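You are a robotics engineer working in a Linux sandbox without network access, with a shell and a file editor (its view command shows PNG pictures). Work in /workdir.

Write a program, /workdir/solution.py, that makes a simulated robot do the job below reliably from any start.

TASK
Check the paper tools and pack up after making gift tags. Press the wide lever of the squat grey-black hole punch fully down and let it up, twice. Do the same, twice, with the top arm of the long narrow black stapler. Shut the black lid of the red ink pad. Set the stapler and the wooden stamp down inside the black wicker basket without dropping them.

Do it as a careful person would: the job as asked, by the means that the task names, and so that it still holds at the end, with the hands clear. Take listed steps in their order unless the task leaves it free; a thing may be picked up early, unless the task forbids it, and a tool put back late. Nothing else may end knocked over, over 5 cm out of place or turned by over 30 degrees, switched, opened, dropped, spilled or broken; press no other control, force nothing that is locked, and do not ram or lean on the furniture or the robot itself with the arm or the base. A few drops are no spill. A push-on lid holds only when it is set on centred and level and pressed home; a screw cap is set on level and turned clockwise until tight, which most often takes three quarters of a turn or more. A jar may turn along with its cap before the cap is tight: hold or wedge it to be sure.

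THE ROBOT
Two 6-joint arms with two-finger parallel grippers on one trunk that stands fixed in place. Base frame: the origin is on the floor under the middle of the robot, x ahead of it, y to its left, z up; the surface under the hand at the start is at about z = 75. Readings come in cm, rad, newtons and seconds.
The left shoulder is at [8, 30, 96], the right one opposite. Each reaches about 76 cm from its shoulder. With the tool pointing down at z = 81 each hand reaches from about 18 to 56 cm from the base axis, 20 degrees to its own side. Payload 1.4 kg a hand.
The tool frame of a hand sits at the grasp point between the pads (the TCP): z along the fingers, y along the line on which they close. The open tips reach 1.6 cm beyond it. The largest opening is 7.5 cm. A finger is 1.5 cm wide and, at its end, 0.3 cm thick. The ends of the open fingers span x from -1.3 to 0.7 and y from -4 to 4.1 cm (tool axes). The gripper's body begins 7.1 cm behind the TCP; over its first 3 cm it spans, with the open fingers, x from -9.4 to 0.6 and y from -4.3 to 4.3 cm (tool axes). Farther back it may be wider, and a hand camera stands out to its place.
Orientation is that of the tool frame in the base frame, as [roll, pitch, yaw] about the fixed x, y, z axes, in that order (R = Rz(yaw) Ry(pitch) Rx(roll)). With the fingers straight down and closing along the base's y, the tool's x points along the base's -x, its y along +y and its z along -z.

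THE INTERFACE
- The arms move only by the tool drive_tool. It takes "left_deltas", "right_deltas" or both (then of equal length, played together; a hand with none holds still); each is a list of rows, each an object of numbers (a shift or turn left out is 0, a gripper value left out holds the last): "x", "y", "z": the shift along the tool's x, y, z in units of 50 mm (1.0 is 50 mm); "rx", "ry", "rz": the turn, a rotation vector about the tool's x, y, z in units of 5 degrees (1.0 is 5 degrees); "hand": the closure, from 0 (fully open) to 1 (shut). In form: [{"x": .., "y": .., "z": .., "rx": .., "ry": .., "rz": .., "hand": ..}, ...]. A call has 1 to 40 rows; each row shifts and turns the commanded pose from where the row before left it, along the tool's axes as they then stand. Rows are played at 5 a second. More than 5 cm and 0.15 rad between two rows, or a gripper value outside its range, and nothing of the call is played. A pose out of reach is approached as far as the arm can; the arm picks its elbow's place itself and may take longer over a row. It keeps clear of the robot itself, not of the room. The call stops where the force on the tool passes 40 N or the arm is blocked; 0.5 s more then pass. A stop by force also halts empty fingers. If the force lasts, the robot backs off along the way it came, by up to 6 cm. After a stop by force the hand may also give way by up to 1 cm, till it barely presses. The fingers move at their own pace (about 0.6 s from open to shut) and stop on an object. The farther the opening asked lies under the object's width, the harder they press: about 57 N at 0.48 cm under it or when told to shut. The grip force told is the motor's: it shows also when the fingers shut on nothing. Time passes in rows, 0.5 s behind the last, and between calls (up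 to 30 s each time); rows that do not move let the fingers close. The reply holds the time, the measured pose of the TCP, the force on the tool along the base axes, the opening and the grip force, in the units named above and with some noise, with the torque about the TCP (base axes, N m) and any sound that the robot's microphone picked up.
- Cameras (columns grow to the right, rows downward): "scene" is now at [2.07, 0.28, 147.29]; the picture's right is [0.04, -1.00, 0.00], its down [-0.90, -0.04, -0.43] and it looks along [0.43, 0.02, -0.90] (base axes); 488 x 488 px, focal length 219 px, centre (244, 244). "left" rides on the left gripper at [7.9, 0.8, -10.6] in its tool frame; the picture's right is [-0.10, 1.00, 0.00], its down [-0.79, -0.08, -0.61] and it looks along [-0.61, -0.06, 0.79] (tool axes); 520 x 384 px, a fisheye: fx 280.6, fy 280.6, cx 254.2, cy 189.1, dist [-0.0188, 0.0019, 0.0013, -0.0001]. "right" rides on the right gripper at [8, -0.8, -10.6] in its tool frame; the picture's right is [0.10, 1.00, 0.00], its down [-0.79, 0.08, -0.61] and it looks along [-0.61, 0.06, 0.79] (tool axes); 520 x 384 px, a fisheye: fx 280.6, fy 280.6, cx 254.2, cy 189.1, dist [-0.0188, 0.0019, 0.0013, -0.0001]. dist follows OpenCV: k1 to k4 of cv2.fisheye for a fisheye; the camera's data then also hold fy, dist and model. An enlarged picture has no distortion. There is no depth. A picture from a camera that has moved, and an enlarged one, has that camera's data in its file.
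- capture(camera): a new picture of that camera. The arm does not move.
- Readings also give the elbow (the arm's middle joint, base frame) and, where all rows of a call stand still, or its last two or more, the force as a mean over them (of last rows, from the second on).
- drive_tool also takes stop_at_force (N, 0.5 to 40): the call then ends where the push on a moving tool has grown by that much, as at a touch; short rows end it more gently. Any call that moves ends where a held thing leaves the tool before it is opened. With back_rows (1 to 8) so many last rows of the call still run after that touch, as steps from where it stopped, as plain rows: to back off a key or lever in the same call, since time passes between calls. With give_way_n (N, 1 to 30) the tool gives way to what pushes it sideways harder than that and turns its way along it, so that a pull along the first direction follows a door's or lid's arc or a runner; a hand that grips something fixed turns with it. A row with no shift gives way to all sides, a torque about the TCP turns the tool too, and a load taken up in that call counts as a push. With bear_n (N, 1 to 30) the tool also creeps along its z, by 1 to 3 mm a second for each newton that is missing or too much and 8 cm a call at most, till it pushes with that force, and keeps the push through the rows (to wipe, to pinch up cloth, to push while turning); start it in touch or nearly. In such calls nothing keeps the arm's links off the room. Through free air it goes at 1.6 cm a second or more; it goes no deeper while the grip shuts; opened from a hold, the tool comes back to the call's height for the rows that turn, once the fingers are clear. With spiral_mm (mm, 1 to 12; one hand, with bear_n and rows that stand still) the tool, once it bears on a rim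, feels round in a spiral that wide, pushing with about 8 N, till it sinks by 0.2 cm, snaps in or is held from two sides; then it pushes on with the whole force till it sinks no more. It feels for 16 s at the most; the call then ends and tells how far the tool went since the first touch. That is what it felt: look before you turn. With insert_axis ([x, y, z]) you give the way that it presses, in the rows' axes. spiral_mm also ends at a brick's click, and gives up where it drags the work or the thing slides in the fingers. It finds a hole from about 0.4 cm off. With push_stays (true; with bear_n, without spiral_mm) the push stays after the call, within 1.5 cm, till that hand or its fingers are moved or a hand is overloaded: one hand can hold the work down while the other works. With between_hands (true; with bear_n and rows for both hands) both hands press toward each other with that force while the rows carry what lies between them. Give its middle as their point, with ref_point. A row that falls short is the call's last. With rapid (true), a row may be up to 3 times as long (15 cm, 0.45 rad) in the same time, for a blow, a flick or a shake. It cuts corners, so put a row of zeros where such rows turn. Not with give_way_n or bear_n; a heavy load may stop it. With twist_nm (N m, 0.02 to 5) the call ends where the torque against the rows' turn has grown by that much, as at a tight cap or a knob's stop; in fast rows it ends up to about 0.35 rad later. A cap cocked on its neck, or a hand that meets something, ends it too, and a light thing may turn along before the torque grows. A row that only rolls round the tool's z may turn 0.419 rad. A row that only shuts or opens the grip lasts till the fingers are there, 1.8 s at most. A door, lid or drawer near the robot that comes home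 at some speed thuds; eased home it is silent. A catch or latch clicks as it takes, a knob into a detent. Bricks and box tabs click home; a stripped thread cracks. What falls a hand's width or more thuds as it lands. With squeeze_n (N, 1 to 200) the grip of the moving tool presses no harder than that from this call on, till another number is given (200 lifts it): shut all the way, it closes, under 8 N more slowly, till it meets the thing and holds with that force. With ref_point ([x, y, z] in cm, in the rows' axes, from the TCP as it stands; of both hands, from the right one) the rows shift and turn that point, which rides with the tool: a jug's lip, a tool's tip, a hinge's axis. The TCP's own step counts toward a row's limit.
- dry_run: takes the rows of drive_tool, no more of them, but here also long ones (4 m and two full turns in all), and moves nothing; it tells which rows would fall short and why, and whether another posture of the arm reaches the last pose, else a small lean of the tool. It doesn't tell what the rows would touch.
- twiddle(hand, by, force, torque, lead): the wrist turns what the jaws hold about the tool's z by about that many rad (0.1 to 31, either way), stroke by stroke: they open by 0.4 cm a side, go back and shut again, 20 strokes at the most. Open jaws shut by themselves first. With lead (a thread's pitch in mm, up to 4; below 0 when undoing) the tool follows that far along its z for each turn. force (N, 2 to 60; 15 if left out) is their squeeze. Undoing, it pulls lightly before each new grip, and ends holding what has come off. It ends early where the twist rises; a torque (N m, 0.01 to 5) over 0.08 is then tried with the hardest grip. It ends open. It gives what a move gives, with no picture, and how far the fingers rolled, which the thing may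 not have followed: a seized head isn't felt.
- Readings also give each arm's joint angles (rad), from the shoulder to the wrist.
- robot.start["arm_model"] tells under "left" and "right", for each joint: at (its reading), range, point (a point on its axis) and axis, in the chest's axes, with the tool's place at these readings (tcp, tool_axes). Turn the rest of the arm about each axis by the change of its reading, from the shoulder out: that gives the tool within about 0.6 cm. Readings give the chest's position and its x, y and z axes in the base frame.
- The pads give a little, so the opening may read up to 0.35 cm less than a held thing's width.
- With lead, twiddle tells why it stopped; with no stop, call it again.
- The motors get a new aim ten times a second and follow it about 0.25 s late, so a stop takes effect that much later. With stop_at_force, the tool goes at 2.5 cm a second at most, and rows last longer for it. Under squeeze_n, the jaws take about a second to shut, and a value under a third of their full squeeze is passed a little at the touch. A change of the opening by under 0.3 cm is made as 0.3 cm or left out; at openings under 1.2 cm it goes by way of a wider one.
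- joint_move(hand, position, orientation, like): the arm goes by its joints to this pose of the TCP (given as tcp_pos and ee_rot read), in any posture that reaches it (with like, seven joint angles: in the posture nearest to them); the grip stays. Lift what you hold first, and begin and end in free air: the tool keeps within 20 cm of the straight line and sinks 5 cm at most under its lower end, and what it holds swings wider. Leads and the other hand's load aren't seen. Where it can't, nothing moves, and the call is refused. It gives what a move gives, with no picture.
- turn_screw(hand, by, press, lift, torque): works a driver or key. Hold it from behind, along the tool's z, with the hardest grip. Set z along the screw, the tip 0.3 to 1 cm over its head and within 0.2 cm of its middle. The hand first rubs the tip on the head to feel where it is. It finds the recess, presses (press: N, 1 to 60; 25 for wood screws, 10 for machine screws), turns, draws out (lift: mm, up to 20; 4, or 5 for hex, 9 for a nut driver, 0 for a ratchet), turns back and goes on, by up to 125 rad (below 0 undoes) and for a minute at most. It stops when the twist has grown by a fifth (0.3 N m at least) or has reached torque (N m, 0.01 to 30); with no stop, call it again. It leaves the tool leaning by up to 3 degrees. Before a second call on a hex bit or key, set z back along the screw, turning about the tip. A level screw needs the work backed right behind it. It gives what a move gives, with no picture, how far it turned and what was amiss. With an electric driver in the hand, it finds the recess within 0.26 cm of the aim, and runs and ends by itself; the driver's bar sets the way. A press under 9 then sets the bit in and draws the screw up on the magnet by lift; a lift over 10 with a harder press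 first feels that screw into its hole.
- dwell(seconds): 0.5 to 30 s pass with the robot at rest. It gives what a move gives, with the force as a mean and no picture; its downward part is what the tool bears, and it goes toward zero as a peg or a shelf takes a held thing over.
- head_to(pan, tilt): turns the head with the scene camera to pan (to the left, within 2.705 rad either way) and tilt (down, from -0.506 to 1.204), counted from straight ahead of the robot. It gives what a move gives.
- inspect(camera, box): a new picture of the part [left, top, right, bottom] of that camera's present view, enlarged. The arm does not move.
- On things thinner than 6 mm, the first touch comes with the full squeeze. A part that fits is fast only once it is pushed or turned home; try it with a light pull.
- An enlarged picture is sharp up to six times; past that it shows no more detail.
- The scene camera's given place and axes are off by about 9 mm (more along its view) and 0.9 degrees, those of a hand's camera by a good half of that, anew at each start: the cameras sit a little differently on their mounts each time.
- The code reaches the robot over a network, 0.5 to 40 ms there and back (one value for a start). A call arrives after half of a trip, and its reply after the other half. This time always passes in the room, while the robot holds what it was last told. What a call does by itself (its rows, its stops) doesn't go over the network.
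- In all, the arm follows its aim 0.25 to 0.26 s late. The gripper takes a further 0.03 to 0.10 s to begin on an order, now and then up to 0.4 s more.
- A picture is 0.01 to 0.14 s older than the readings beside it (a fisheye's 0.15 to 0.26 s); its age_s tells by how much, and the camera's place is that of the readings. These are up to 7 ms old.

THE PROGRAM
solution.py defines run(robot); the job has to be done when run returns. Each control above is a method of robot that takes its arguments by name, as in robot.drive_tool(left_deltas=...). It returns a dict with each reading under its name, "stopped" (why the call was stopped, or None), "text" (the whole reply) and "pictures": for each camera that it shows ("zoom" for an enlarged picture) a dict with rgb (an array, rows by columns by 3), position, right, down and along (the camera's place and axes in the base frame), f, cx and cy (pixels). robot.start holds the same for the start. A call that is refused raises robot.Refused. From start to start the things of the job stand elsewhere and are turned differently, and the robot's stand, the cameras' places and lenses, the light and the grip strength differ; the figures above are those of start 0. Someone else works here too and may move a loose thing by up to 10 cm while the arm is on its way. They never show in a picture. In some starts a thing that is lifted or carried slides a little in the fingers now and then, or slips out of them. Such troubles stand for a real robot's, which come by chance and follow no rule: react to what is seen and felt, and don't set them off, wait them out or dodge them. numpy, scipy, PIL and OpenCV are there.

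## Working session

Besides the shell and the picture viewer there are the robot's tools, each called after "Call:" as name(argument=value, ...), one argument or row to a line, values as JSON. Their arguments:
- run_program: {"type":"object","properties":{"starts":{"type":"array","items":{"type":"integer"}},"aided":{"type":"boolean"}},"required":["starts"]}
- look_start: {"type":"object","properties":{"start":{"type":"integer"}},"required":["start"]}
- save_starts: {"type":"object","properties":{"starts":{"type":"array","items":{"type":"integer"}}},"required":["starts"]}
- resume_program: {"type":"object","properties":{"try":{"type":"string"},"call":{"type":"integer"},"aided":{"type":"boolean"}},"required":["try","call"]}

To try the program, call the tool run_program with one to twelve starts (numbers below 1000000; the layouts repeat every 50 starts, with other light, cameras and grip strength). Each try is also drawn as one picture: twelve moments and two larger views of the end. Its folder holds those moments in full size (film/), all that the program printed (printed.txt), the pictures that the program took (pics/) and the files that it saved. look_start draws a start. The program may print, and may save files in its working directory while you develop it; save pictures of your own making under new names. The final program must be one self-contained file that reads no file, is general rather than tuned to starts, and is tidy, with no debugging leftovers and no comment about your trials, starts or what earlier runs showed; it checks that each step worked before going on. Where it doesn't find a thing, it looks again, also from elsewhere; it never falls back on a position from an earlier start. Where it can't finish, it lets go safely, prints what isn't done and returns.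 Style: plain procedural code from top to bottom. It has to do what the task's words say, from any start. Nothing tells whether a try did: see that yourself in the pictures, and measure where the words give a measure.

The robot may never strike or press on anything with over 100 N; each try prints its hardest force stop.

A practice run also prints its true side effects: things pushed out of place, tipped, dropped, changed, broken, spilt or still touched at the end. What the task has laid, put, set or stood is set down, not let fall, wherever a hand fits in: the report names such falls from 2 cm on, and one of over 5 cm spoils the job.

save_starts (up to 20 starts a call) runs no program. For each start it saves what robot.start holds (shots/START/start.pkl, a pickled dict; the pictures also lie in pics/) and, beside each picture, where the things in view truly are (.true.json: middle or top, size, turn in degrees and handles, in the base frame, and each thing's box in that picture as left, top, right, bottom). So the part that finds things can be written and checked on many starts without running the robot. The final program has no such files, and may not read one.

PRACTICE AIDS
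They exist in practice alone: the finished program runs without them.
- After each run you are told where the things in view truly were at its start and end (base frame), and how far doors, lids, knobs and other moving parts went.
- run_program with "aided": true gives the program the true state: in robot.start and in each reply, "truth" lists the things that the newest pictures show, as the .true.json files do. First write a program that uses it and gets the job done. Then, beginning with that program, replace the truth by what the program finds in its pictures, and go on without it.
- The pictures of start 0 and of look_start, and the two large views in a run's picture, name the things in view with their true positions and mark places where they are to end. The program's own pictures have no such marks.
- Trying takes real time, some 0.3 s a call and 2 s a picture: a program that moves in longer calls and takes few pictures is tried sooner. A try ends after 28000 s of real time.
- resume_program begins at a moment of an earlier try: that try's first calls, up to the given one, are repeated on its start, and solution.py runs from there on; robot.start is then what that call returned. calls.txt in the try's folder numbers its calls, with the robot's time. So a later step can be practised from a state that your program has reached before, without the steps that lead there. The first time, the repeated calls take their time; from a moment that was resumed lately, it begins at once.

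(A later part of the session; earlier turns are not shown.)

Call:
run_program(
  starts=[204,206,214,226,222,201,210,211,202,228],
  aided=true,
)

```text
start 204: the program ran to its end; ended at 544 s after 253 calls; force stops 0; side effects: none; picture: runs/034_start204/film.png
truly, at the start (base frame, cm): hole punch lever middle [48.0, -15.0, 80.8], turned to -0.0 degrees (shut 0.0, open 16.0); stapler arm middle [50.0, -0.3, 79.1], turned to -0.0 degrees (shut 0.0, open 9.0); ink pad lid middle [66.9, -19.0, 79.4], turned to 100.0 degrees (shut 0.0, open 180.0); stapler middle [49.9, -0.2, 76.6], turned -66.0 degrees; boo basket middle [52.4, 25.9, 84.6], turned 5.0 degrees; boo stamp middle [71.2, 6.3, 78.6], turned -101.0 degrees; hole punch middle [47.0, -15.0, 76.9], turned 90.0 degrees; ink pad middle [62.0, -19.0, 75.7], turned -90.0 degrees; pouch of peanut butter cups middle [75.5, -37.5, 84.7], turned -112.0 degrees; wooden gift tag middle [50.0, 65.0, 75.2], turned -90.0 degrees; tumbler lid middle [73.5, -56.5, 92.0], turned -80.0 degrees; halloween tumbler middle [73.5, -56.5, 83.6], turned -80.0 degrees
truly, at the end (base frame, cm): hole punch lever middle [48.0, -15.0, 80.8], turned to -0.0 degrees (shut 0.0, open 16.0); stapler arm middle [56.5, 25.5, 79.7], turned to -0.0 degrees (shut 0.0, open 9.0); ink pad lid middle [61.8, -19.0, 76.7], turned to -0.0 degrees (shut 0.0, open 180.0); stapler middle [56.6, 25.6, 77.2], turned -147.0 degrees; boo basket middle [52.6, 25.9, 84.6], turned 5.0 degrees; boo stamp middle [46.2, 26.5, 79.2], turned -146.0 degrees; wooden gift tag middle [50.0, 65.0, 75.2], turned -90.0 degrees
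truly, parts that move: hole punch lever turns from 0 (shut) to 16 (open) degrees: -0 at the start, -0 to 16 on the way, -0 at the end; stapler arm turns from 0 (shut) to 9 (open) degrees: -0 at the start, -0 to 9 on the way, -0 at the end; ink pad lid turns from 0 (shut) to 180 (open) degrees: 100 at the start, -0 to 100 on the way, -0 at the end; bath bomb box flap turns from 0 (shut) to 150 (open) degrees: 0 at the start, 0 to 0 on the way, 0 at the end
All done.

start 206: the program ran to its end; ended at 401 s after 189 calls; force stops 0; side effects: none; picture: runs/034_start206/film.png
truly, at the start (base frame, cm): hole punch lever middle [48.0, -15.0, 80.8], turned to -0.0 degrees (shut 0.0, open 16.0); stapler arm middle [43.9, -1.0, 79.1], turned to -0.0 degrees (shut 0.0, open 9.0); ink pad lid middle [66.9, -19.0, 79.4], turned to 100.0 degrees (shut 0.0, open 180.0); stapler middle [43.8, -1.0, 76.6], turned 7.0 degrees; boo basket middle [53.7, 33.5, 84.6], turned -11.0 degrees; boo stamp middle [70.7, 0.0, 78.6], turned 180.0 degrees; hole punch middle [47.0, -15.0, 76.9], turned 90.0 degrees; ink pad middle [62.0, -19.0, 75.7], turned -90.0 degrees; pouch of peanut butter cups middle [75.5, -37.5, 84.7], turned -112.0 degrees; wooden gift tag middle [50.0, 65.0, 75.2], turned -90.0 degrees; tumbler lid middle [73.5, -56.5, 92.0], turned -80.0 degrees; halloween tumbler middle [73.5, -56.5, 83.6], turned -80.0 degrees
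truly, at the end (base frame, cm): hole punch lever middle [48.0, -15.0, 80.8], turned to -0.0 degrees (shut 0.0, open 16.0); stapler arm middle [57.0, 31.6, 79.7], turned to -0.0 degrees (shut 0.0, open 9.0); ink pad lid middle [61.9, -19.0, 76.7], turned to -0.0 degrees (shut 0.0, open 180.0); stapler middle [56.9, 31.7, 77.2], turned -38.0 degrees; boo basket middle [53.7, 33.5, 84.6], turned -11.0 degrees; boo stamp middle [44.9, 30.5, 79.2], turned 10.0 degrees; wooden gift tag middle [50.0, 65.0, 75.2], turned -90.0 degrees
truly, parts that move: hole punch lever turns from 0 (shut) to 16 (open) degrees: -0 at the start, -0 to 16 on the way, -0 at the end; stapler arm turns from 0 (shut) to 9 (open) degrees: -0 at the start, -0 to 9 on the way, -0 at the end; ink pad lid turns from 0 (shut) to 180 (open) degrees: 100 at the start, -0 to 100 on the way, -0 at the end; bath bomb box flap turns from 0 (shut) to 150 (open) degrees: 0 at the start, 0 to 0 on the way, 0 at the end
All done.

start 214: the program ran to its end; ended at 358 s after 176 calls; force stops 0; side effects: none; picture: runs/034_start214/film.png
truly, at the start (base frame, cm): hole punch lever middle [48.0, -15.0, 80.8], turned to -0.0 degrees (shut 0.0, open 16.0); stapler arm middle [50.7, -2.1, 79.1], turned to -0.0 degrees (shut 0.0, open 9.0); ink pad lid middle [66.9, -19.0, 79.4], turned to 100.0 degrees (shut 0.0, open 180.0); stapler middle [50.8, -2.1, 76.6], turned 174.0 degrees; boo basket middle [57.4, 32.0, 84.6], turned 82.0 degrees; boo stamp middle [69.8, 5.5, 78.6], turned 46.0 degrees; hole punch middle [47.0, -15.0, 76.9], turned 90.0 degrees; ink pad middle [62.0, -19.0, 75.7], turned -90.0 degrees; pouch of peanut butter cups middle [75.5, -37.5, 84.7], turned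 -112.0 degrees; wooden gift tag middle [50.0, 65.0, 75.2], turned -90.0 degrees; tumbler lid middle [73.5, -56.5, 92.0], turned -80.0 degrees; halloween tumbler middle [73.5, -56.5, 83.6], turned -80.0 degrees
truly, at the end (base frame, cm): hole punch lever middle [48.0, -15.0, 80.8], turned to -0.0 degrees (shut 0.0, open 16.0); stapler arm middle [55.8, 35.3, 79.7], turned to -0.0 degrees (shut 0.0, open 9.0); ink pad lid middle [61.8, -19.1, 76.7], turned to -0.0 degrees (shut 0.0, open 180.0); stapler middle [55.8, 35.4, 77.2], turned -96.0 degrees; boo basket middle [57.4, 32.0, 84.6], turned 82.0 degrees; boo stamp middle [65.5, 28.7, 79.2], turned 61.0 degrees; wooden gift tag middle [50.0, 65.0, 75.2], turned -90.0 degrees
truly, parts that move: hole punch lever turns from 0 (shut) to 16 (open) degrees: -0 at the start, -0 to 16 on the way, -0 at the end; stapler arm turns from 0 (shut) to 9 (open) degrees: -0 at the start, -0 to 9 on the way, -0 at the end; ink pad lid turns from 0 (shut) to 180 (open) degrees: 100 at the start, -0 to 100 on the way, -0 at the end; bath bomb box flap turns from 0 (shut) to 150 (open) degrees: 0 at the start, 0 to 0 on the way, 0 at the end
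All done.

start 226: the program ran to its end; ended at 545 s after 234 calls; force stops 0; side effects: none; picture: runs/034_start226/film.png
truly, at the start (base frame, cm): hole punch lever middle [48.0, -15.0, 80.8], turned to -0.0 degrees (shut 0.0, open 16.0); stapler arm middle [53.3, 1.7, 79.1], turned to -0.0 degrees (shut 0.0, open 9.0); ink pad lid middle [66.9, -19.0, 79.4], turned to 100.0 degrees (shut 0.0, open 180.0); stapler middle [53.3, 1.8, 76.6], turned -74.0 degrees; boo basket middle [60.0, 25.0, 84.6], turned 0.0 degrees; boo stamp middle [68.3, 4.5, 78.6], turned 88.0 degrees; hole punch middle [47.0, -15.0, 76.9], turned 90.0 degrees; ink pad middle [62.0, -19.0, 75.7], turned -90.0 degrees; wooden gift tag middle [50.0, 65.0, 75.2], turned -90.0 degrees; pouch of peanut butter cups middle [75.5, -37.5, 84.7], turned -112.0 degrees; wooden gift tag middle [70.0, 65.0, 75.2], turned -90.0 degrees; tumbler lid middle [73.5, -56.5, 92.0], turned -80.0 degrees; halloween tumbler middle [73.5, -56.5, 83.6], turned -80.0 degrees
truly, at the end (base frame, cm): hole punch lever middle [48.0, -15.0, 80.8], turned to -0.0 degrees (shut 0.0, open 16.0); stapler arm middle [64.5, 27.2, 79.7], turned to -0.0 degrees (shut 0.0, open 9.0); ink pad lid middle [61.7, -19.1, 76.7], turned to -0.0 degrees (shut 0.0, open 180.0); stapler middle [64.7, 27.2, 77.2], turned -178.0 degrees; boo basket middle [60.2, 25.0, 84.6], turned 0.0 degrees; boo stamp middle [52.8, 20.7, 79.2], turned -60.0 degrees; wooden gift tag middle [50.0, 65.0, 75.2], turned -90.0 degrees
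truly, parts that move: hole punch lever turns from 0 (shut) to 16 (open) degrees: -0 at the start, -0 to 16 on the way, -0 at the end; stapler arm turns from 0 (shut) to 9 (open) degrees: -0 at the start, -0 to 9 on the way, -0 at the end; ink pad lid turns from 0 (shut) to 180 (open) degrees: 100 at the start, -0 to 100 on the way, -0 at the end; bath bomb box flap turns from 0 (shut) to 150 (open) degrees: 0 at the start, 0 to 0 on the way, 0 at the end
All done.

start 222: the program ran to its end; ended at 370 s after 195 calls; force stops 0; side effects: none; picture: runs/034_start222/film.png
truly, at the start (base frame, cm): hole punch lever middle [43.0, -15.0, 80.8], turned to -0.0 degrees (shut 0.0, open 16.0); stapler arm middle [42.3, -3.1, 79.1], turned to -0.0 degrees (shut 0.0, open 9.0); ink pad lid middle [61.9, -19.0, 79.4], turned to 100.0 degrees (shut 0.0, open 180.0); stapler middle [42.2, -3.1, 76.6], turned -8.0 degrees; boo basket middle [44.2, 28.8, 84.6], turned -81.0 degrees; boo stamp middle [66.3, 1.8, 78.6], turned 69.0 degrees; hole punch middle [42.0, -15.0, 76.9], turned 90.0 degrees; ink pad middle [57.0, -19.0, 75.7], turned -90.0 degrees; pouch of peanut butter cups middle [70.5, -37.5, 84.7], turned -112.0 degrees; wooden gift tag middle [45.0, 65.0, 75.2], turned -90.0 degrees; tumbler lid middle [68.5, -56.5, 92.0], turned -80.0 degrees; halloween tumbler middle [68.5, -56.5, 83.6], turned -80.0 degrees; straw middle [60.8, -65.0, 75.4], turned -87.0 degrees; wooden gift tag middle [65.0, 65.0, 75.2], turned -90.0 degrees
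truly, at the end (base frame, cm): hole punch lever middle [43.0, -15.0, 80.8], turned to -0.0 degrees (shut 0.0, open 16.0); stapler arm middle [44.8, 23.7, 79.7], turned to -0.0 degrees (shut 0.0, open 9.0); ink pad lid middle [56.9, -19.0, 76.7], turned to -0.0 degrees (shut 0.0, open 180.0); stapler middle [44.7, 23.9, 77.2], turned -53.0 degrees; boo basket middle [44.2, 28.8, 84.6], turned -81.0 degrees; boo stamp middle [52.1, 32.8, 79.2], turned 106.0 degrees; wooden gift tag middle [45.0, 65.0, 75.2], turned -90.0 degrees; tumbler lid middle [68.5, -56.5, 92.0], turned -80.0 degrees; hole punch middle [42.0, -15.0, 76.9], turned 90.0 degrees; halloween tumbler middle [68.5, -56.5, 83.6], turned -80.0 degrees; straw middle [60.8, -65.0, 75.4], turned -87.0 degrees
truly, parts that move: hole punch lever turns from 0 (shut) to 16 (open) degrees: -0 at the start, -0 to 16 on the way, -0 at the end; stapler arm turns from 0 (shut) to 9 (open) degrees: -0 at the start, -0 to 9 on the way, -0 at the end; ink pad lid turns from 0 (shut) to 180 (open) degrees: 100 at the start, -0 to 100 on the way, -0 at the end; bath bomb box flap turns from 0 (shut) to 150 (open) degrees: 0 at the start, 0 to 0 on the way, 0 at the end
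All done.

start 201: the program ran to its end; ended at 596 s after 278 calls; force stops 0; side effects: none; picture: runs/034_start201/film.png
truly, at the start (base frame, cm): hole punch lever middle [48.0, -10.0, 80.8], turned to -0.0 degrees (shut 0.0, open 16.0); stapler arm middle [57.8, 8.6, 79.1], turned to -0.0 degrees (shut 0.0, open 9.0); ink pad lid middle [66.9, -14.0, 79.4], turned to 100.0 degrees (shut 0.0, open 180.0); stapler middle [57.7, 8.6, 76.6], turned 20.0 degrees; boo basket middle [54.1, 39.1, 84.6], turned 69.0 degrees; boo stamp middle [70.1, -1.7, 78.6], turned 71.0 degrees; hole punch middle [47.0, -10.0, 76.9], turned 90.0 degrees; ink pad middle [62.0, -14.0, 75.7], turned -90.0 degrees; pouch of peanut butter cups middle [75.5, -32.5, 84.7], turned -112.0 degrees; tumbler lid middle [73.5, -51.5, 92.0], turned -80.0 degrees; halloween tumbler middle [73.5, -51.5, 83.6], turned -80.0 degrees; straw middle [65.8, -60.0, 75.4], turned -87.0 degrees
truly, at the end (base frame, cm): hole punch lever middle [48.0, -10.0, 80.8], turned to -0.0 degrees (shut 0.0, open 16.0); stapler arm middle [53.9, 43.9, 79.7], turned to -0.0 degrees (shut 0.0, open 9.0); ink pad lid middle [61.8, -14.1, 76.7], turned to -0.0 degrees (shut 0.0, open 180.0); stapler middle [53.8, 43.8, 77.2], turned 65.0 degrees; boo basket middle [54.2, 39.2, 84.6], turned 69.0 degrees; boo stamp middle [55.7, 32.5, 79.2], turned -35.0 degrees; wooden gift tag middle [50.0, 70.0, 75.2], turned -90.0 degrees
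truly, parts that move: hole punch lever turns from 0 (shut) to 16 (open) degrees: -0 at the start, -0 to 16 on the way, -0 at the end; stapler arm turns from 0 (shut) to 9 (open) degrees: -0 at the start, -0 to 9 on the way, -0 at the end; ink pad lid turns from 0 (shut) to 180 (open) degrees: 100 at the start, -0 to 100 on the way, -0 at the end; bath bomb box flap turns from 0 (shut) to 150 (open) degrees: 0 at the start, 0 to 0 on the way, 0 at the end
All done.

start 210: the program ran to its end; ended at 360 s after 182 calls; force stops 0; side effects: none; picture: runs/034_start210/film.png
truly, at the start (base frame, cm): hole punch lever middle [38.0, -20.0, 80.8], turned to -0.0 degrees (shut 0.0, open 16.0); stapler arm middle [45.0, 3.9, 79.1], turned to -0.0 degrees (shut 0.0, open 9.0); ink pad lid middle [56.9, -24.0, 79.4], turned to 100.0 degrees (shut 0.0, open 180.0); stapler middle [45.1, 3.9, 76.6], turned 160.0 degrees; boo basket middle [47.0, 32.5, 84.6], turned 89.0 degrees; boo stamp middle [58.9, -5.6, 78.6], turned 93.0 degrees; hole punch middle [37.0, -20.0, 76.9], turned 90.0 degrees; ink pad middle [52.0, -24.0, 75.7], turned -90.0 degrees; pouch of peanut butter cups middle [65.5, -42.5, 84.7], turned -112.0 degrees; wooden gift tag middle [40.0, 60.0, 75.2], turned -90.0 degrees; wooden gift tag middle [60.0, 60.0, 75.2], turned -90.0 degrees; tumbler lid middle [63.5, -61.5, 92.0], turned -80.0 degrees; halloween tumbler middle [63.5, -61.5, 83.6], turned -80.0 degrees; bath bomb box flap middle [77.3, -17.2, 80.3], turned to 0.0 degrees (shut 0.0, open 150.0); black bath bomb box middle [74.8, -4.8, 80.4], turned -79.0 degrees; straw middle [55.8, -70.0, 75.4], turned -87.0 degrees
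truly, at the end (base frame, cm): hole punch lever middle [38.0, -20.0, 80.8], turned to -0.0 degrees (shut 0.0, open 16.0); stapler arm middle [46.3, 35.0, 79.7], turned to -0.0 degrees (shut 0.0, open 9.0); ink pad lid middle [51.8, -24.0, 76.7], turned to -0.0 degrees (shut 0.0, open 180.0); stapler middle [46.4, 35.2, 77.2], turned -118.0 degrees; boo basket middle [47.0, 32.5, 84.6], turned 89.0 degrees; boo stamp middle [51.8, 25.4, 79.2], turned 102.0 degrees; wooden gift tag middle [40.0, 60.0, 75.2], turned -90.0 degrees; tumbler lid middle [63.5, -61.5, 92.0], turned -80.0 degrees; hole punch middle [37.0, -20.0, 76.9], turned 90.0 degrees; halloween tumbler middle [63.5, -61.5, 83.6], turned -80.0 degrees; wooden gift tag middle [60.0, 60.0, 75.2], turned -90.0 degrees; pouch of peanut butter cups middle [65.5, -42.5, 84.7], turned -112.0 degrees; ink pad middle [51.8, -24.0, 75.7], turned -90.0 degrees; straw middle [55.8, -70.0, 75.4], turned -87.0 degrees
truly, parts that move: hole punch lever turns from 0 (shut) to 16 (open) degrees: -0 at the start, -0 to 16 on the way, -0 at the end; stapler arm turns from 0 (shut) to 9 (open) degrees: -0 at the start, -0 to 9 on the way, -0 at the end; ink pad lid turns from 0 (shut) to 180 (open) degrees: 100 at the start, -0 to 100 on the way, -0 at the end; bath bomb box flap turns from 0 (shut) to 150 (open) degrees: 0 at the start, 0 to 0 on the way, 0 at the end
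All done.

start 211: the program ran to its end; ended at 348 s after 182 calls; force stops 0; side effects: none; picture: runs/034_start211/film.png
truly, at the start (base frame, cm): hole punch lever middle [38.0, -15.0, 80.8], turned to -0.0 degrees (shut 0.0, open 16.0); stapler arm middle [42.1, -1.3, 79.1], turned to -0.0 degrees (shut 0.0, open 9.0); ink pad lid middle [56.9, -19.0, 79.4], turned to 100.0 degrees (shut 0.0, open 180.0); stapler middle [42.2, -1.3, 76.6], turned 170.0 degrees; boo basket middle [48.7, 30.1, 84.6], turned -93.0 degrees; boo stamp middle [61.6, 0.6, 78.6], turned -86.0 degrees; hole punch middle [37.0, -15.0, 76.9], turned 90.0 degrees; ink pad middle [52.0, -19.0, 75.7], turned -90.0 degrees; pouch of peanut butter cups middle [65.5, -37.5, 84.7], turned -112.0 degrees; tumbler lid middle [63.5, -56.5, 92.0], turned -80.0 degrees; halloween tumbler middle [63.5, -56.5, 83.6], turned -80.0 degrees; wooden gift tag middle [40.0, 65.0, 75.2], turned -90.0 degrees; straw middle [55.8, -65.0, 75.4], turned -87.0 degrees; wooden gift tag middle [60.0, 65.0, 75.2], turned -90.0 degrees; pouch of crispy chocolates middle [80.0, -46.5, 84.5], turned -102.0 degrees
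truly, at the end (base frame, cm): hole punch lever middle [38.0, -15.0, 80.8], turned to -0.0 degrees (shut 0.0, open 16.0); stapler arm middle [47.8, 25.2, 79.7], turned to -0.0 degrees (shut 0.0, open 9.0); ink pad lid middle [51.9, -19.0, 76.7], turned to -0.0 degrees (shut 0.0, open 180.0); stapler middle [47.8, 25.1, 77.2], turned 110.0 degrees; boo basket middle [48.7, 30.1, 84.6], turned -93.0 degrees; boo stamp middle [54.2, 33.1, 79.2], turned -56.0 degrees; wooden gift tag middle [40.0, 65.0, 75.2], turned -90.0 degrees; tumbler lid middle [63.5, -56.5, 92.0], turned -80.0 degrees; halloween tumbler middle [63.5, -56.5, 83.6], turned -80.0 degrees; straw middle [55.8, -65.0, 75.4], turned -87.0 degrees; hole punch middle [37.0, -15.0, 76.9], turned 90.0 degrees; pouch of peanut butter cups middle [65.5, -37.5, 84.7], turned -112.0 degrees; wooden gift tag middle [60.0, 65.0, 75.2], turned -90.0 degrees; ink pad middle [51.9, -19.0, 75.7], turned -90.0 degrees
truly, parts that move: hole punch lever turns from 0 (shut) to 16 (open) degrees: -0 at the start, -0 to 16 on the way, -0 at the end; stapler arm turns from 0 (shut) to 9 (open) degrees: -0 at the start, -0 to 9 on the way, -0 at the end; ink pad lid turns from 0 (shut) to 180 (open) degrees: 100 at the start, -0 to 100 on the way, -0 at the end; bath bomb box flap turns from 0 (shut) to 150 (open) degrees: 0 at the start, 0 to 0 on the way, 0 at the end
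All done.

start 202: the program ran to its end; ended at 422 s after 202 calls; force stops 0; side effects: none; picture: runs/034_start202/film.png
truly, at the start (base frame, cm): hole punch lever middle [48.0, -20.0, 80.8], turned to -0.0 degrees (shut 0.0, open 16.0); stapler arm middle [47.2, -6.2, 79.1], turned to -0.0 degrees (shut 0.0, open 9.0); ink pad lid middle [66.9, -24.0, 79.4], turned to 100.0 degrees (shut 0.0, open 180.0); stapler middle [47.1, -6.2, 76.6], turned 3.0 degrees; boo basket middle [51.7, 26.8, 84.6], turned -75.0 degrees; boo stamp middle [66.3, -0.5, 78.6], turned 17.0 degrees; hole punch middle [47.0, -20.0, 76.9], turned 90.0 degrees; ink pad middle [62.0, -24.0, 75.7], turned -90.0 degrees; wooden gift tag middle [50.0, 60.0, 75.2], turned -90.0 degrees; pouch of peanut butter cups middle [75.5, -42.5, 84.7], turned -112.0 degrees; wooden gift tag middle [70.0, 60.0, 75.2], turned -90.0 degrees
truly, at the end (base frame, cm): hole punch lever middle [48.0, -20.0, 80.8], turned to -0.0 degrees (shut 0.0, open 16.0); stapler arm middle [50.2, 21.8, 79.7], turned to -0.0 degrees (shut 0.0, open 9.0); ink pad lid middle [62.0, -24.0, 76.7], turned to -0.0 degrees (shut 0.0, open 180.0); stapler middle [50.1, 21.9, 77.2], turned -72.0 degrees; boo basket middle [51.7, 26.8, 84.6], turned -75.0 degrees; boo stamp middle [53.9, 32.8, 79.2], turned 122.0 degrees; wooden gift tag middle [50.0, 60.0, 75.2], turned -90.0 degrees; hole punch middle [47.0, -20.0, 76.9], turned 90.0 degrees
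truly, parts that move: hole punch lever turns from 0 (shut) to 16 (open) degrees: -0 at the start, -0 to 16 on the way, -0 at the end; stapler arm turns from 0 (shut) to 9 (open) degrees: -0 at the start, -0 to 9 on the way, -0 at the end; ink pad lid turns from 0 (shut) to 180 (open) degrees: 100 at the start, -0 to 100 on the way, -0 at the end; bath bomb box flap turns from 0 (shut) to 150 (open) degrees: 0 at the start, 0 to 0 on the way, 0 at the end
All done.

start 228: the program ran to its end; ended at 338 s after 165 calls; force stops 0; side effects: none; picture: runs/034_start228/film.png
truly, at the start (base frame, cm): hole punch lever middle [43.0, -20.0, 80.8], turned to -0.0 degrees (shut 0.0, open 16.0); stapler arm middle [40.9, -3.3, 79.1], turned to -0.0 degrees (shut 0.0, open 9.0); ink pad lid middle [61.9, -24.0, 79.4], turned to 100.0 degrees (shut 0.0, open 180.0); stapler middle [40.8, -3.2, 76.6], turned -24.0 degrees; boo basket middle [55.0, 20.0, 84.6], turned 0.0 degrees; boo stamp middle [57.7, 2.2, 78.6], turned -152.0 degrees; hole punch middle [42.0, -20.0, 76.9], turned 90.0 degrees; ink pad middle [57.0, -24.0, 75.7], turned -90.0 degrees; wooden gift tag middle [45.0, 60.0, 75.2], turned -90.0 degrees; pouch of peanut butter cups middle [70.5, -42.5, 84.7], turned -112.0 degrees; wooden gift tag middle [65.0, 60.0, 75.2], turned -90.0 degrees; tumbler lid middle [68.5, -61.5, 92.0], turned -80.0 degrees; halloween tumbler middle [68.5, -61.5, 83.6], turned -80.0 degrees
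truly, at the end (base frame, cm): hole punch lever middle [43.0, -20.0, 80.8], turned to -0.0 degrees (shut 0.0, open 16.0); stapler arm middle [59.0, 19.3, 79.7], turned to -0.0 degrees (shut 0.0, open 9.0); ink pad lid middle [56.9, -24.0, 76.7], turned to -0.0 degrees (shut 0.0, open 180.0); stapler middle [58.9, 19.3, 77.2], turned -9.0 degrees; boo basket middle [55.2, 20.0, 84.6], turned 0.0 degrees; boo stamp middle [47.2, 23.7, 79.2], turned -110.0 degrees; wooden gift tag middle [45.0, 60.0, 75.2], turned -90.0 degrees; hole punch middle [42.0, -20.0, 76.9], turned 90.0 degrees; tumbler lid middle [68.5, -61.5, 92.0], turned -80.0 degrees; ink pad middle [56.9, -24.0, 75.7], turned -90.0 degrees; halloween tumbler middle [68.5, -61.5, 83.6], turned -80.0 degrees
truly, parts that move: hole punch lever turns from 0 (shut) to 16 (open) degrees: -0 at the start, -0 to 16 on the way, -0 at the end; stapler arm turns from 0 (shut) to 9 (open) degrees: -0 at the start, -0 to 9 on the way, -0 at the end; ink pad lid turns from 0 (shut) to 180 (open) degrees: 100 at the start, -0 to 100 on the way, -0 at the end; bath bomb box flap turns from 0 (shut) to 150 (open) degrees: 0 at the start, 0 to 0 on the way, 0 at the end
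All done.
```

```bash
cd /workdir; cat dev/build.sh; cat dev/dig.sh; ls; ls tries 2>/dev/null | tail -15
```

```text
#!/bin/bash
cd /workdir/dev
for f in p1_arm p2_see p3_plan p4_job; do cat $f.py; [ $f != p4_job ] && echo; done > ../solution.py
[ "$1" = dev ] && cat hook.py >> ../solution.py
[ -n "$2" ] && cat $2 >> ../solution.py
python3 -m py_compile ../solution.py && rm -rf ../__pycache__
#!/bin/bash
# per-run digest: press count + anything unusual
for d in /workdir/runs/$1_start*; do echo "== ${d##*/0} presses $(grep -c 'press True' $d/log.txt)/$(grep -c ' press ' $d/log.txt) maxlever $(grep ' press ' $d/log.txt | sed -E 's/.*N\/([-0-9.]+)\] up.*/\1/' | tr '\n' ' ') minsight $(grep ' sight ' $d/log.txt | awk '{print $(NF-2)}' | sort -n | head -1) mingap $(grep 'lower' $d/log.txt | sed -E 's/.*\] \[//; s/,.*//; s/.*\///' | tr '\n' ' ')"
grep -E 'STOP|MOVED [^b]|MOVED boo stamp|ROUTE|REACH|(press|pick [0-9]+ [a-z]+|down [0-9]+|check [0-9]+|lid [0-9]+|lower) False|plan.*None|inbasket.*None|sight.*False|above|LYING' $d/log.txt | cut -c1-120; done
dev
pics
runs
shots
solution.py
start0
```

```bash
cd /workdir; dev/dig.sh 034 2>&1 | cut -c1-220 | head -80
```

```text
== 34_start201 presses 4/4 maxlever 3.2 16.0 9.0 9.0  minsight 0.82 mingap 3.3 0.2 0.4 0.0 0.0 1.9 4.5 4.4 
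52   STOP 38 stopped in row 5 (right hand): the arm was blocked (hand on something outside); the commanded pose is now t
362   MOVED boo stamp [70.1,-1.7,78.6] 71.0 -> [70.3,-0.9,78.6] 72.0 tilt 0 call 173
378    lower False [0.9,0.7,4.3] [0.3/9.7/1N/0.2,2.2/9.4/7N/0.0,3.1/9.4/5N/0.0,1.0/9.5/-1N/0.0]
378 down 179 False False F [0,-0,-1] w 2.41 None [75,82.3] 1 -0.0
388    lower False [0.7,0.6,4.3] [0.5/9.9/1N/0.4,0.2/9.5/1N/0.0,2.3/9.4/4N/0.0,3.1/9.4/6N/0.0,1.1/9.5/-0N/0.0]
388 down 186 False False F [2,2,-0] w 2.41 None [75,82.3] 1 -0.0
397    lower False [1.2,0.9,4.4] [-0.2/9.5/0N/0.0,1.9/9.4/3N/0.0,2.6/9.4/5N/0.0,3.5/9.4/7N/0.0,1.2/9.6/-1N/0.0]
397 down 193 False False F [0,1,-1] w 2.38 None [75,82.3] 1 -0.0
406    lower False [0.9,0.6,4.4] [0.2/9.5/2N/0.0,2.3/9.4/5N/0.0,3.1/9.4/6N/0.0,1.1/9.6/-1N/0.0]
406 down 199 False False F [0,1,-1] w 2.35 None [75,82.3] 1 -0.0
436 inbasket 214 None
== 34_start202 presses 4/4 maxlever 16.0 16.0 9.0 9.0  minsight 0.85 mingap 2.2 2.9 4.3 
== 34_start204 presses 4/4 maxlever 16.0 16.0 9.0 9.0  minsight 0.85 mingap 3.5 3.6 1.8 5.3 
299   MOVED stapler [48.1,-0.3,76.6] 159.0 -> [50.1,-5.3,76.6] 169.0 tilt 0 call 145
306 check 150 False apler[-2.1,4.6]-11 False
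306 pick 150 stapler False w 6.92 [50.1,-5.3,76.6] 0
== 34_start206 presses 4/4 maxlever 16.0 16.0 9.0 9.0  minsight 0.85 mingap 3.9 4.5 4.7 
== 34_start210 presses 4/5 maxlever 16.0 16.0 97 press False 5.02 None up -0.0 -0.0 9.0 9.0  minsight 0.9 mingap 2.5 4.1 
90   MOVED stapler [45.1,3.9,76.6] 160.0 -> [42.3,-0.7,76.6] 180.0 tilt 0 call 56
93   MOVED stapler [42.3,-0.7,76.6] 180.0 -> [41.8,-1.7,76.6] -177.0 tilt 0 call 57
97 check 61 False apler[3,4.5]-22 False
97 press False 5.02 None up -0.0 -0.0
== 34_start211 presses 4/4 maxlever 16.0 16.0 9.0 9.0  minsight 0.89 mingap 2.3 4.5 
== 34_start214 presses 4/4 maxlever 16.0 16.0 0.4 9.0  minsight 0.79 mingap 4.7 4.4 
112   STOP 67 stopped in row 6 (right hand): the arm was blocked (hand on something outside); the commanded pose is now 
== 34_start222 presses 4/4 maxlever 16.0 16.0 9.0 9.0  minsight 0.8 mingap 4.5 1.5 
341   MOVED boo stamp [66.3,1.8,78.6] 69.0 -> [67,1.3,79] 81.0 tilt 11 call 179
== 34_start226 presses 4/4 maxlever 16.0 16.0 9.0 9.0  minsight 0.76 mingap 3.2 4.6 4.7 5.1 
== 34_start228 presses 4/4 maxlever 16.0 16.0 9.0 9.0  minsight 0.91 mingap 4.0 4.6 
303   MOVED boo stamp [57.7,2.2,78.6] -152.0 -> [58.2,1.8,79] -154.0 tilt 3 call 148
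```

```bash
cd /workdir; head -20 runs/034_start201/log.txt | cut -c1-420; echo ......; grep -n -E 'press|STOP' runs/034_start214/log.txt | cut -c1-420; echo; cat dev/hook.py
```

```text
17 mount {left: ((0.34),[-0.6,0.1,-0]),right: ((0.48),[0.7,-0.5,-1.3])}
17   insp asket[-0.1,0.2]0 0.95 
17   insp k pad[0.5,0.3]0 0.98 100
17   insp punch[0.3,0.1]1 0.97 
17   insp apler[0.2,0.2]0 0.98 
17   insp stamp[0.4,0.3]1 0.96 
17 locate 18 asket[-0.1,0.2]0 k pad[0.5,0.3]0 punch[0.3,0.1]1 apler[0.2,0.2]0 stamp[0.4,0.3]1
30    lag r r 42 z 13 tilt 11 - [-0.2,0.2,-0.7] 0
31 sight 22 right punch[0.1,1.2]-2 exp [0.3,0.1]1 True z 1.1 0.86 mount 0.48
34    lag r r 42 z 13 tilt 11 - [0.1,0.4,-0.1] 0
34 sight 26 right punch[0.1,1.2]-2 exp [0.1,1.2]-2 True z 1.1 0.89 mount 0.48
34 plan 26 hole punch (right,(0.2),10,)
39    lag r r 49 z 11 tilt 10 - [0,-0.1,0.1] 0
40 check 31 True punch[0.1,1.2]-2 [0,-0.2,-0.1]
50   SND 37 thud
52   STOP 38 stopped in row 5 (right hand): the arm was blocked (hand on something outside); the commanded pose is now the measured one
57 press True 6.33 [6.47/12N/6.6,5.85/18N/10.5,5.48/22N/12.7,5.06/24N/14.6,4.80/27N/16.0,7.02/8N/3.2] up -0.0 -0.0
61 check 45 True punch[0.1,1.2]-2 [0,-0.1,-0.2]
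69   SND 50 thud
80 press True 6.33 [6.29/14N/7.4,5.70/18N/11.3,5.19/22N/14.1,4.85/26N/16.0,4.48/28N/16.0] up -0.0 -0.0
......
14:55 press True 5.23 [6.01/14N/7.4,5.50/20N/11.7,5.10/22N/15.0,4.81/26N/16.0,4.36/28N/16.0] up -0.0 -0.0
17:75 press True 5.23 [6.03/15N/7.2,5.52/18N/11.7,4.98/24N/15.8,4.84/27N/16.0] up -0.0 -0.0
27:112   STOP 67 stopped in row 6 (right hand): the arm was blocked (hand on something outside); the commanded pose is now the measured one
28:117 press True 3.98 [4.84/14N/5.2,4.14/20N/8.5,3.80/25N/9.0,5.74/6N/0.4] up -0.0 -0.0
31:138 press True 3.98 [4.76/13N/5.4,4.07/20N/8.7,3.72/24N/9.0] up -0.0 -0.0


# ======== DEV HOOK
import pickle, time
TN={PUNCH:('hole punch',-90),STAPLER:('stapler',0),PAD:('ink pad',90),STAMP:('boo stamp',0),BASKET:('boo basket',0)}
D={'T':{},'log':[],'views':[],'job':None}
def say(*a):
    t=D['job']['reading'].get('t',0) if D['job'] else 0
    D['log'].append((f'{t:.0f} '+' '.join(str(x) for x in a)).replace('np.float64','').replace(', ',',').replace('.0,',',').replace('.0]',']').replace("'",''))
def rr(v,n=1): return np.round(np.asarray(v,float),n).tolist()
def terr(th):
    if th is None: return 'None'
    t=D['T'].get(TN[th['name']][0])
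    y=np.degrees(np.arctan2(th['rot'][1,0],th['rot'][0,0]))
    if not t: return f"{th['name'][-5:]}@{rr(th['pos'][:2])}{y:.0f}"
    y=(y-t['yaw']-TN[th['name']][1]+180)%360-180
    if th['name'] in(STAMP,BASKET): y=(y+90)%180-90
    return f"{th['name'][-5:]}{rr(th['pos'][:2]-t['centre'][:2])}{y:.0f}"+('' if is_upright(th) else 'LYING')
def now(k): return D['T'].get(k,{}).get('now')
class Spy:
    def __init__(s,r): s.r=r; s.start=r.start; s.Refused=r.Refused; s.n=0; s.note(r.start)
    def note(s,o):
        for t in o.get('truth') or []:
            old=D['T'].get(t['name'])
            if old and 'size' in t and 'tag' not in t['name'] and (np.linalg.norm(np.array(old['centre'])-t['centre'])>0.5 or abs(old.get('tilt',0)-t.get('tilt',0))>5) and not any(len(l) for l in D['job']['load'].values()) or old and t['name']=='boo basket' and np.linalg.norm(np.array(old['centre'])-t['centre'])>0.15:
                say('  MOVED',t['name'],old['centre'],old['yaw'],'->',t['centre'],t['yaw'],'tilt',t.get('tilt'),'call',s.n)
            D['T'][t['name']]=t
    def __getattr__(s,k):
        def f(**a):
            o=getattr(s.r,k)(**a); s.n+=1; s.note(o); D['n']=s.n
            if o.get('stopped') and 'as much as was asked' not in o['stopped']: say('  STOP',s.n,str(o['stopped'])[:230])
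            for l in o.get('text','').split('\n'):
                if 'out of reach' in l or 'slip' in l or 'slid' in l: say('  REACH',s.n,l[:200])
                if any(w in l.lower() for w in('sound','heard','click','thud')): say('  SND',s.n,l[7:40])
            return o
        return f
def wrap(name,after=None,before=None):
    f=globals()[name]
    def g(*a,**k):
        if before: before(*a,**k)
        r=f(*a,**k)
        if after: after(r,*a,**k)
        return r
    globals()[name]=g
def tilt(rot): return int(np.degrees(np.arccos(-rot[2,2])))
def keep(tag,view,things):
    im=view['rgb'][...,::-1].copy(); im[view['hidden']]=im[view['hidden']]*.7+40
    for th,col in things:
        if th is not None:
            for q in project(view,outline(th,view['position'],140)[0]): cv2.circle(im,tuple(np.clip(q,-999,999).astype(int).tolist()),1,col,-1)
    cv2.imwrite(f"v{D['n']:03d}_{tag}.jpg",im)
wrap('get_ready',before=lambda job:D.update(job=job),after=lambda r,job:say('mount',{h:(round(m[0],2),rr(m[1])) for h,m in job['mount'].items()}))
wrap('locate',lambda r,job,names:(say('locate',D['n'],' '.join(terr(job['things'].get(n)) for n in names)),keep('head',r,[(t,(0,0,255)) for t in job['things'].values()])))
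wrap('hand_view',lambda r,job,h:D.update(hv=r,hvp=pose_of(job,h)))
wrap('fit_from_hand',lambda r,*a:D.update(fit=max(r,D.get('fit',(-9,)),key=lambda f:f[0])))
def _s(r,job,h,th):
    sc,f=D.pop('fit'); f=r or f
    say('sight',D['n'],h,terr(f),'exp',terr(th)[5:],bool(r),'z',round(f['pos'][2]-f['rest']-TABLE,1),round(sc,2),'mount',round(job['mount'][h][0],2)); keep('hand',D['hv'],[(th,(255,0,0)),(f,(0,0,255))])
    pickle.dump(({k:D['hv'][k] for k in D['hv'] if k not in('cloth','wood','solid','dark','red','weave','grey','pale')},D['hvp'],th),open(f"s{D['n']:03d}.pkl",'wb'))
wrap('sight_from_hand',_s)
def _c(r,job,h,th):
    say('check',D['n'],r is not None,terr(th),r is not None and rr(r)); keep('chk',D['hv'],[(th,(255,0,0))])
    pickle.dump(({k:D['hv'][k] for k in D['hv'] if k not in('cloth','wood','solid','dark','red','weave','grey','pale')},D['hvp'],th,D['T'].get(TN[th['name']][0])),open(f"c{D['n']:03d}.pkl",'wb'))
wrap('last_look',_c)
wrap('approach',lambda r,job,n,p:say('plan',D['n'],n,r and (r['hand'],round(r['cost'],1),tilt(r['rot']),r.get('to_basket',''))))
wrap('plan_route',lambda r,job,h,*a:say('  ROUTE',D['n'],h,round(r[0],1)) if r[0]>30 else None)
def _t(r,job,h):
    D.setdefault('pp',[]).append(f"{r-TABLE:.2f}/{job['reading'][h+'_ft_force'][2]:.0f}N/{max(now('hole punch lever') or 0,now('stapler arm') or 0)}")
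wrap('tip_height',_t)
wrap('press_once',lambda r,job,p:say('press',r,round(p['bottom'][2]-TABLE,2),D.pop('pp',None),'up',now('hole punch lever'),now('stapler arm')))
wrap('sweep_lid',lambda r,job,p:say('lid',D['n'],r,now('ink pad lid'),D.pop('pp',None)))
wrap('inspected',lambda r,*a:say('  insp',terr(r[1]),round(r[0],2),int(np.degrees(r[1].get('lid',0))) or ''))
wrap('pick_up',lambda r,job,n,p:say('pick',D['n'],n,bool(r),'w',opening_of(job,p['hand']),D['T'].get(TN[n][0],{}).get('centre'),D['T'].get(TN[n][0],{}).get('tilt')))
wrap('follow',lambda r,job,h,*a,**k:D.setdefault('zz',[]).append(f"{pose_of(job,h)[0][2]-job['aim'][h][0][2]:.1f}/{pose_of(job,h)[0][2]-TABLE:.1f}/{job['reading'][h+'_ft_force'][2]:.0f}N/{(D['T'].get(TN[D['nm']][0],{}).get('foot_top_z') or [0])[0]-75:.1f}") if D.get('nm') else None)
def _d(r,job,th,g,tb):
    n=th['name']; t=D['T'].get(TN[n][0],{})
    say('down',D['n'],r,tb,'F',rr(job['reading'][g['hand']+'_ft_force'],0),'w',opening_of(job,g['hand']),terr(job['things'].get(n)),t.get('foot_top_z'),t.get('tilt'),now('stapler arm'))
wrap('set_down',_d,lambda job,th,*a:D.update(held=th['name']))
wrap('lower',lambda r,job,h,p,R:(D.update(nm=None),say('   lower',r,rr(pose_of(job,h)[0]-p),D.pop('zz')[-8:])),lambda *a:D.update(nm=D['held']))
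wrap('find_in_basket',lambda r,job,n:say('inbasket',D['n'],terr(r)))
wrap('search_from_above',lambda r,job,h,n:(say('above',D['n'],h,terr(job['things'].get(n)),round(D.pop('fit',[0])[0],2)),keep('above',D['hv'],[(job['things'].get(n),(0,0,255))])))
def _b(job,h,*a,**k): D['b0']=(D['T'].get('boo basket',{}).get('centre'),job['aim'][h],pose_of(job,h))
def _a(r,job,h,*a,**k):
    c0,aim0,p0=D['b0']; c1=D['T'].get('boo basket',{}).get('centre')
    if c0 and np.linalg.norm(np.array(c0)-c1)>0.12:
        say('  NUDGE',D['n'],h,rr(np.array(c1)-c0),rr(p0[0]),rr(pose_of(job,h)[0]),len(job['load'][h]))
        pickle.dump((h,aim0,p0,D['path'],pose_of(job,h),dict(job['things']),dict(D['T']),job['load'][h],opening_of(job,h)),open(f"n{D['n']:03d}.pkl",'wb'))
wrap('follow',_a,_b)
wrap('in_steps',lambda r,*a:D.update(path=r))
_run=run
def run(robot):
    t0=time.time()
    try: _run(Spy(robot))
    finally:
        say('end calls',D.get('n'),'wall',int(time.time()-t0)); open('log.txt','w').write('\n'.join(D['log'])+'\n')
def _lag(r,job,h,*a):
    p,R=pose_of(job,h); say('   lag',h[0],'r',int(np.linalg.norm((p-SLEW_AXIS[h])[:2])),'z',int(p[2]-TABLE),'tilt',tilt(R),'L' if len(job['load'][h]) else '-',rr(lag_of(job,h)),int(np.degrees(np.linalg.norm(turn_between(R,job['aim'][h][1])))))
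wrap('travel',_lag)
```

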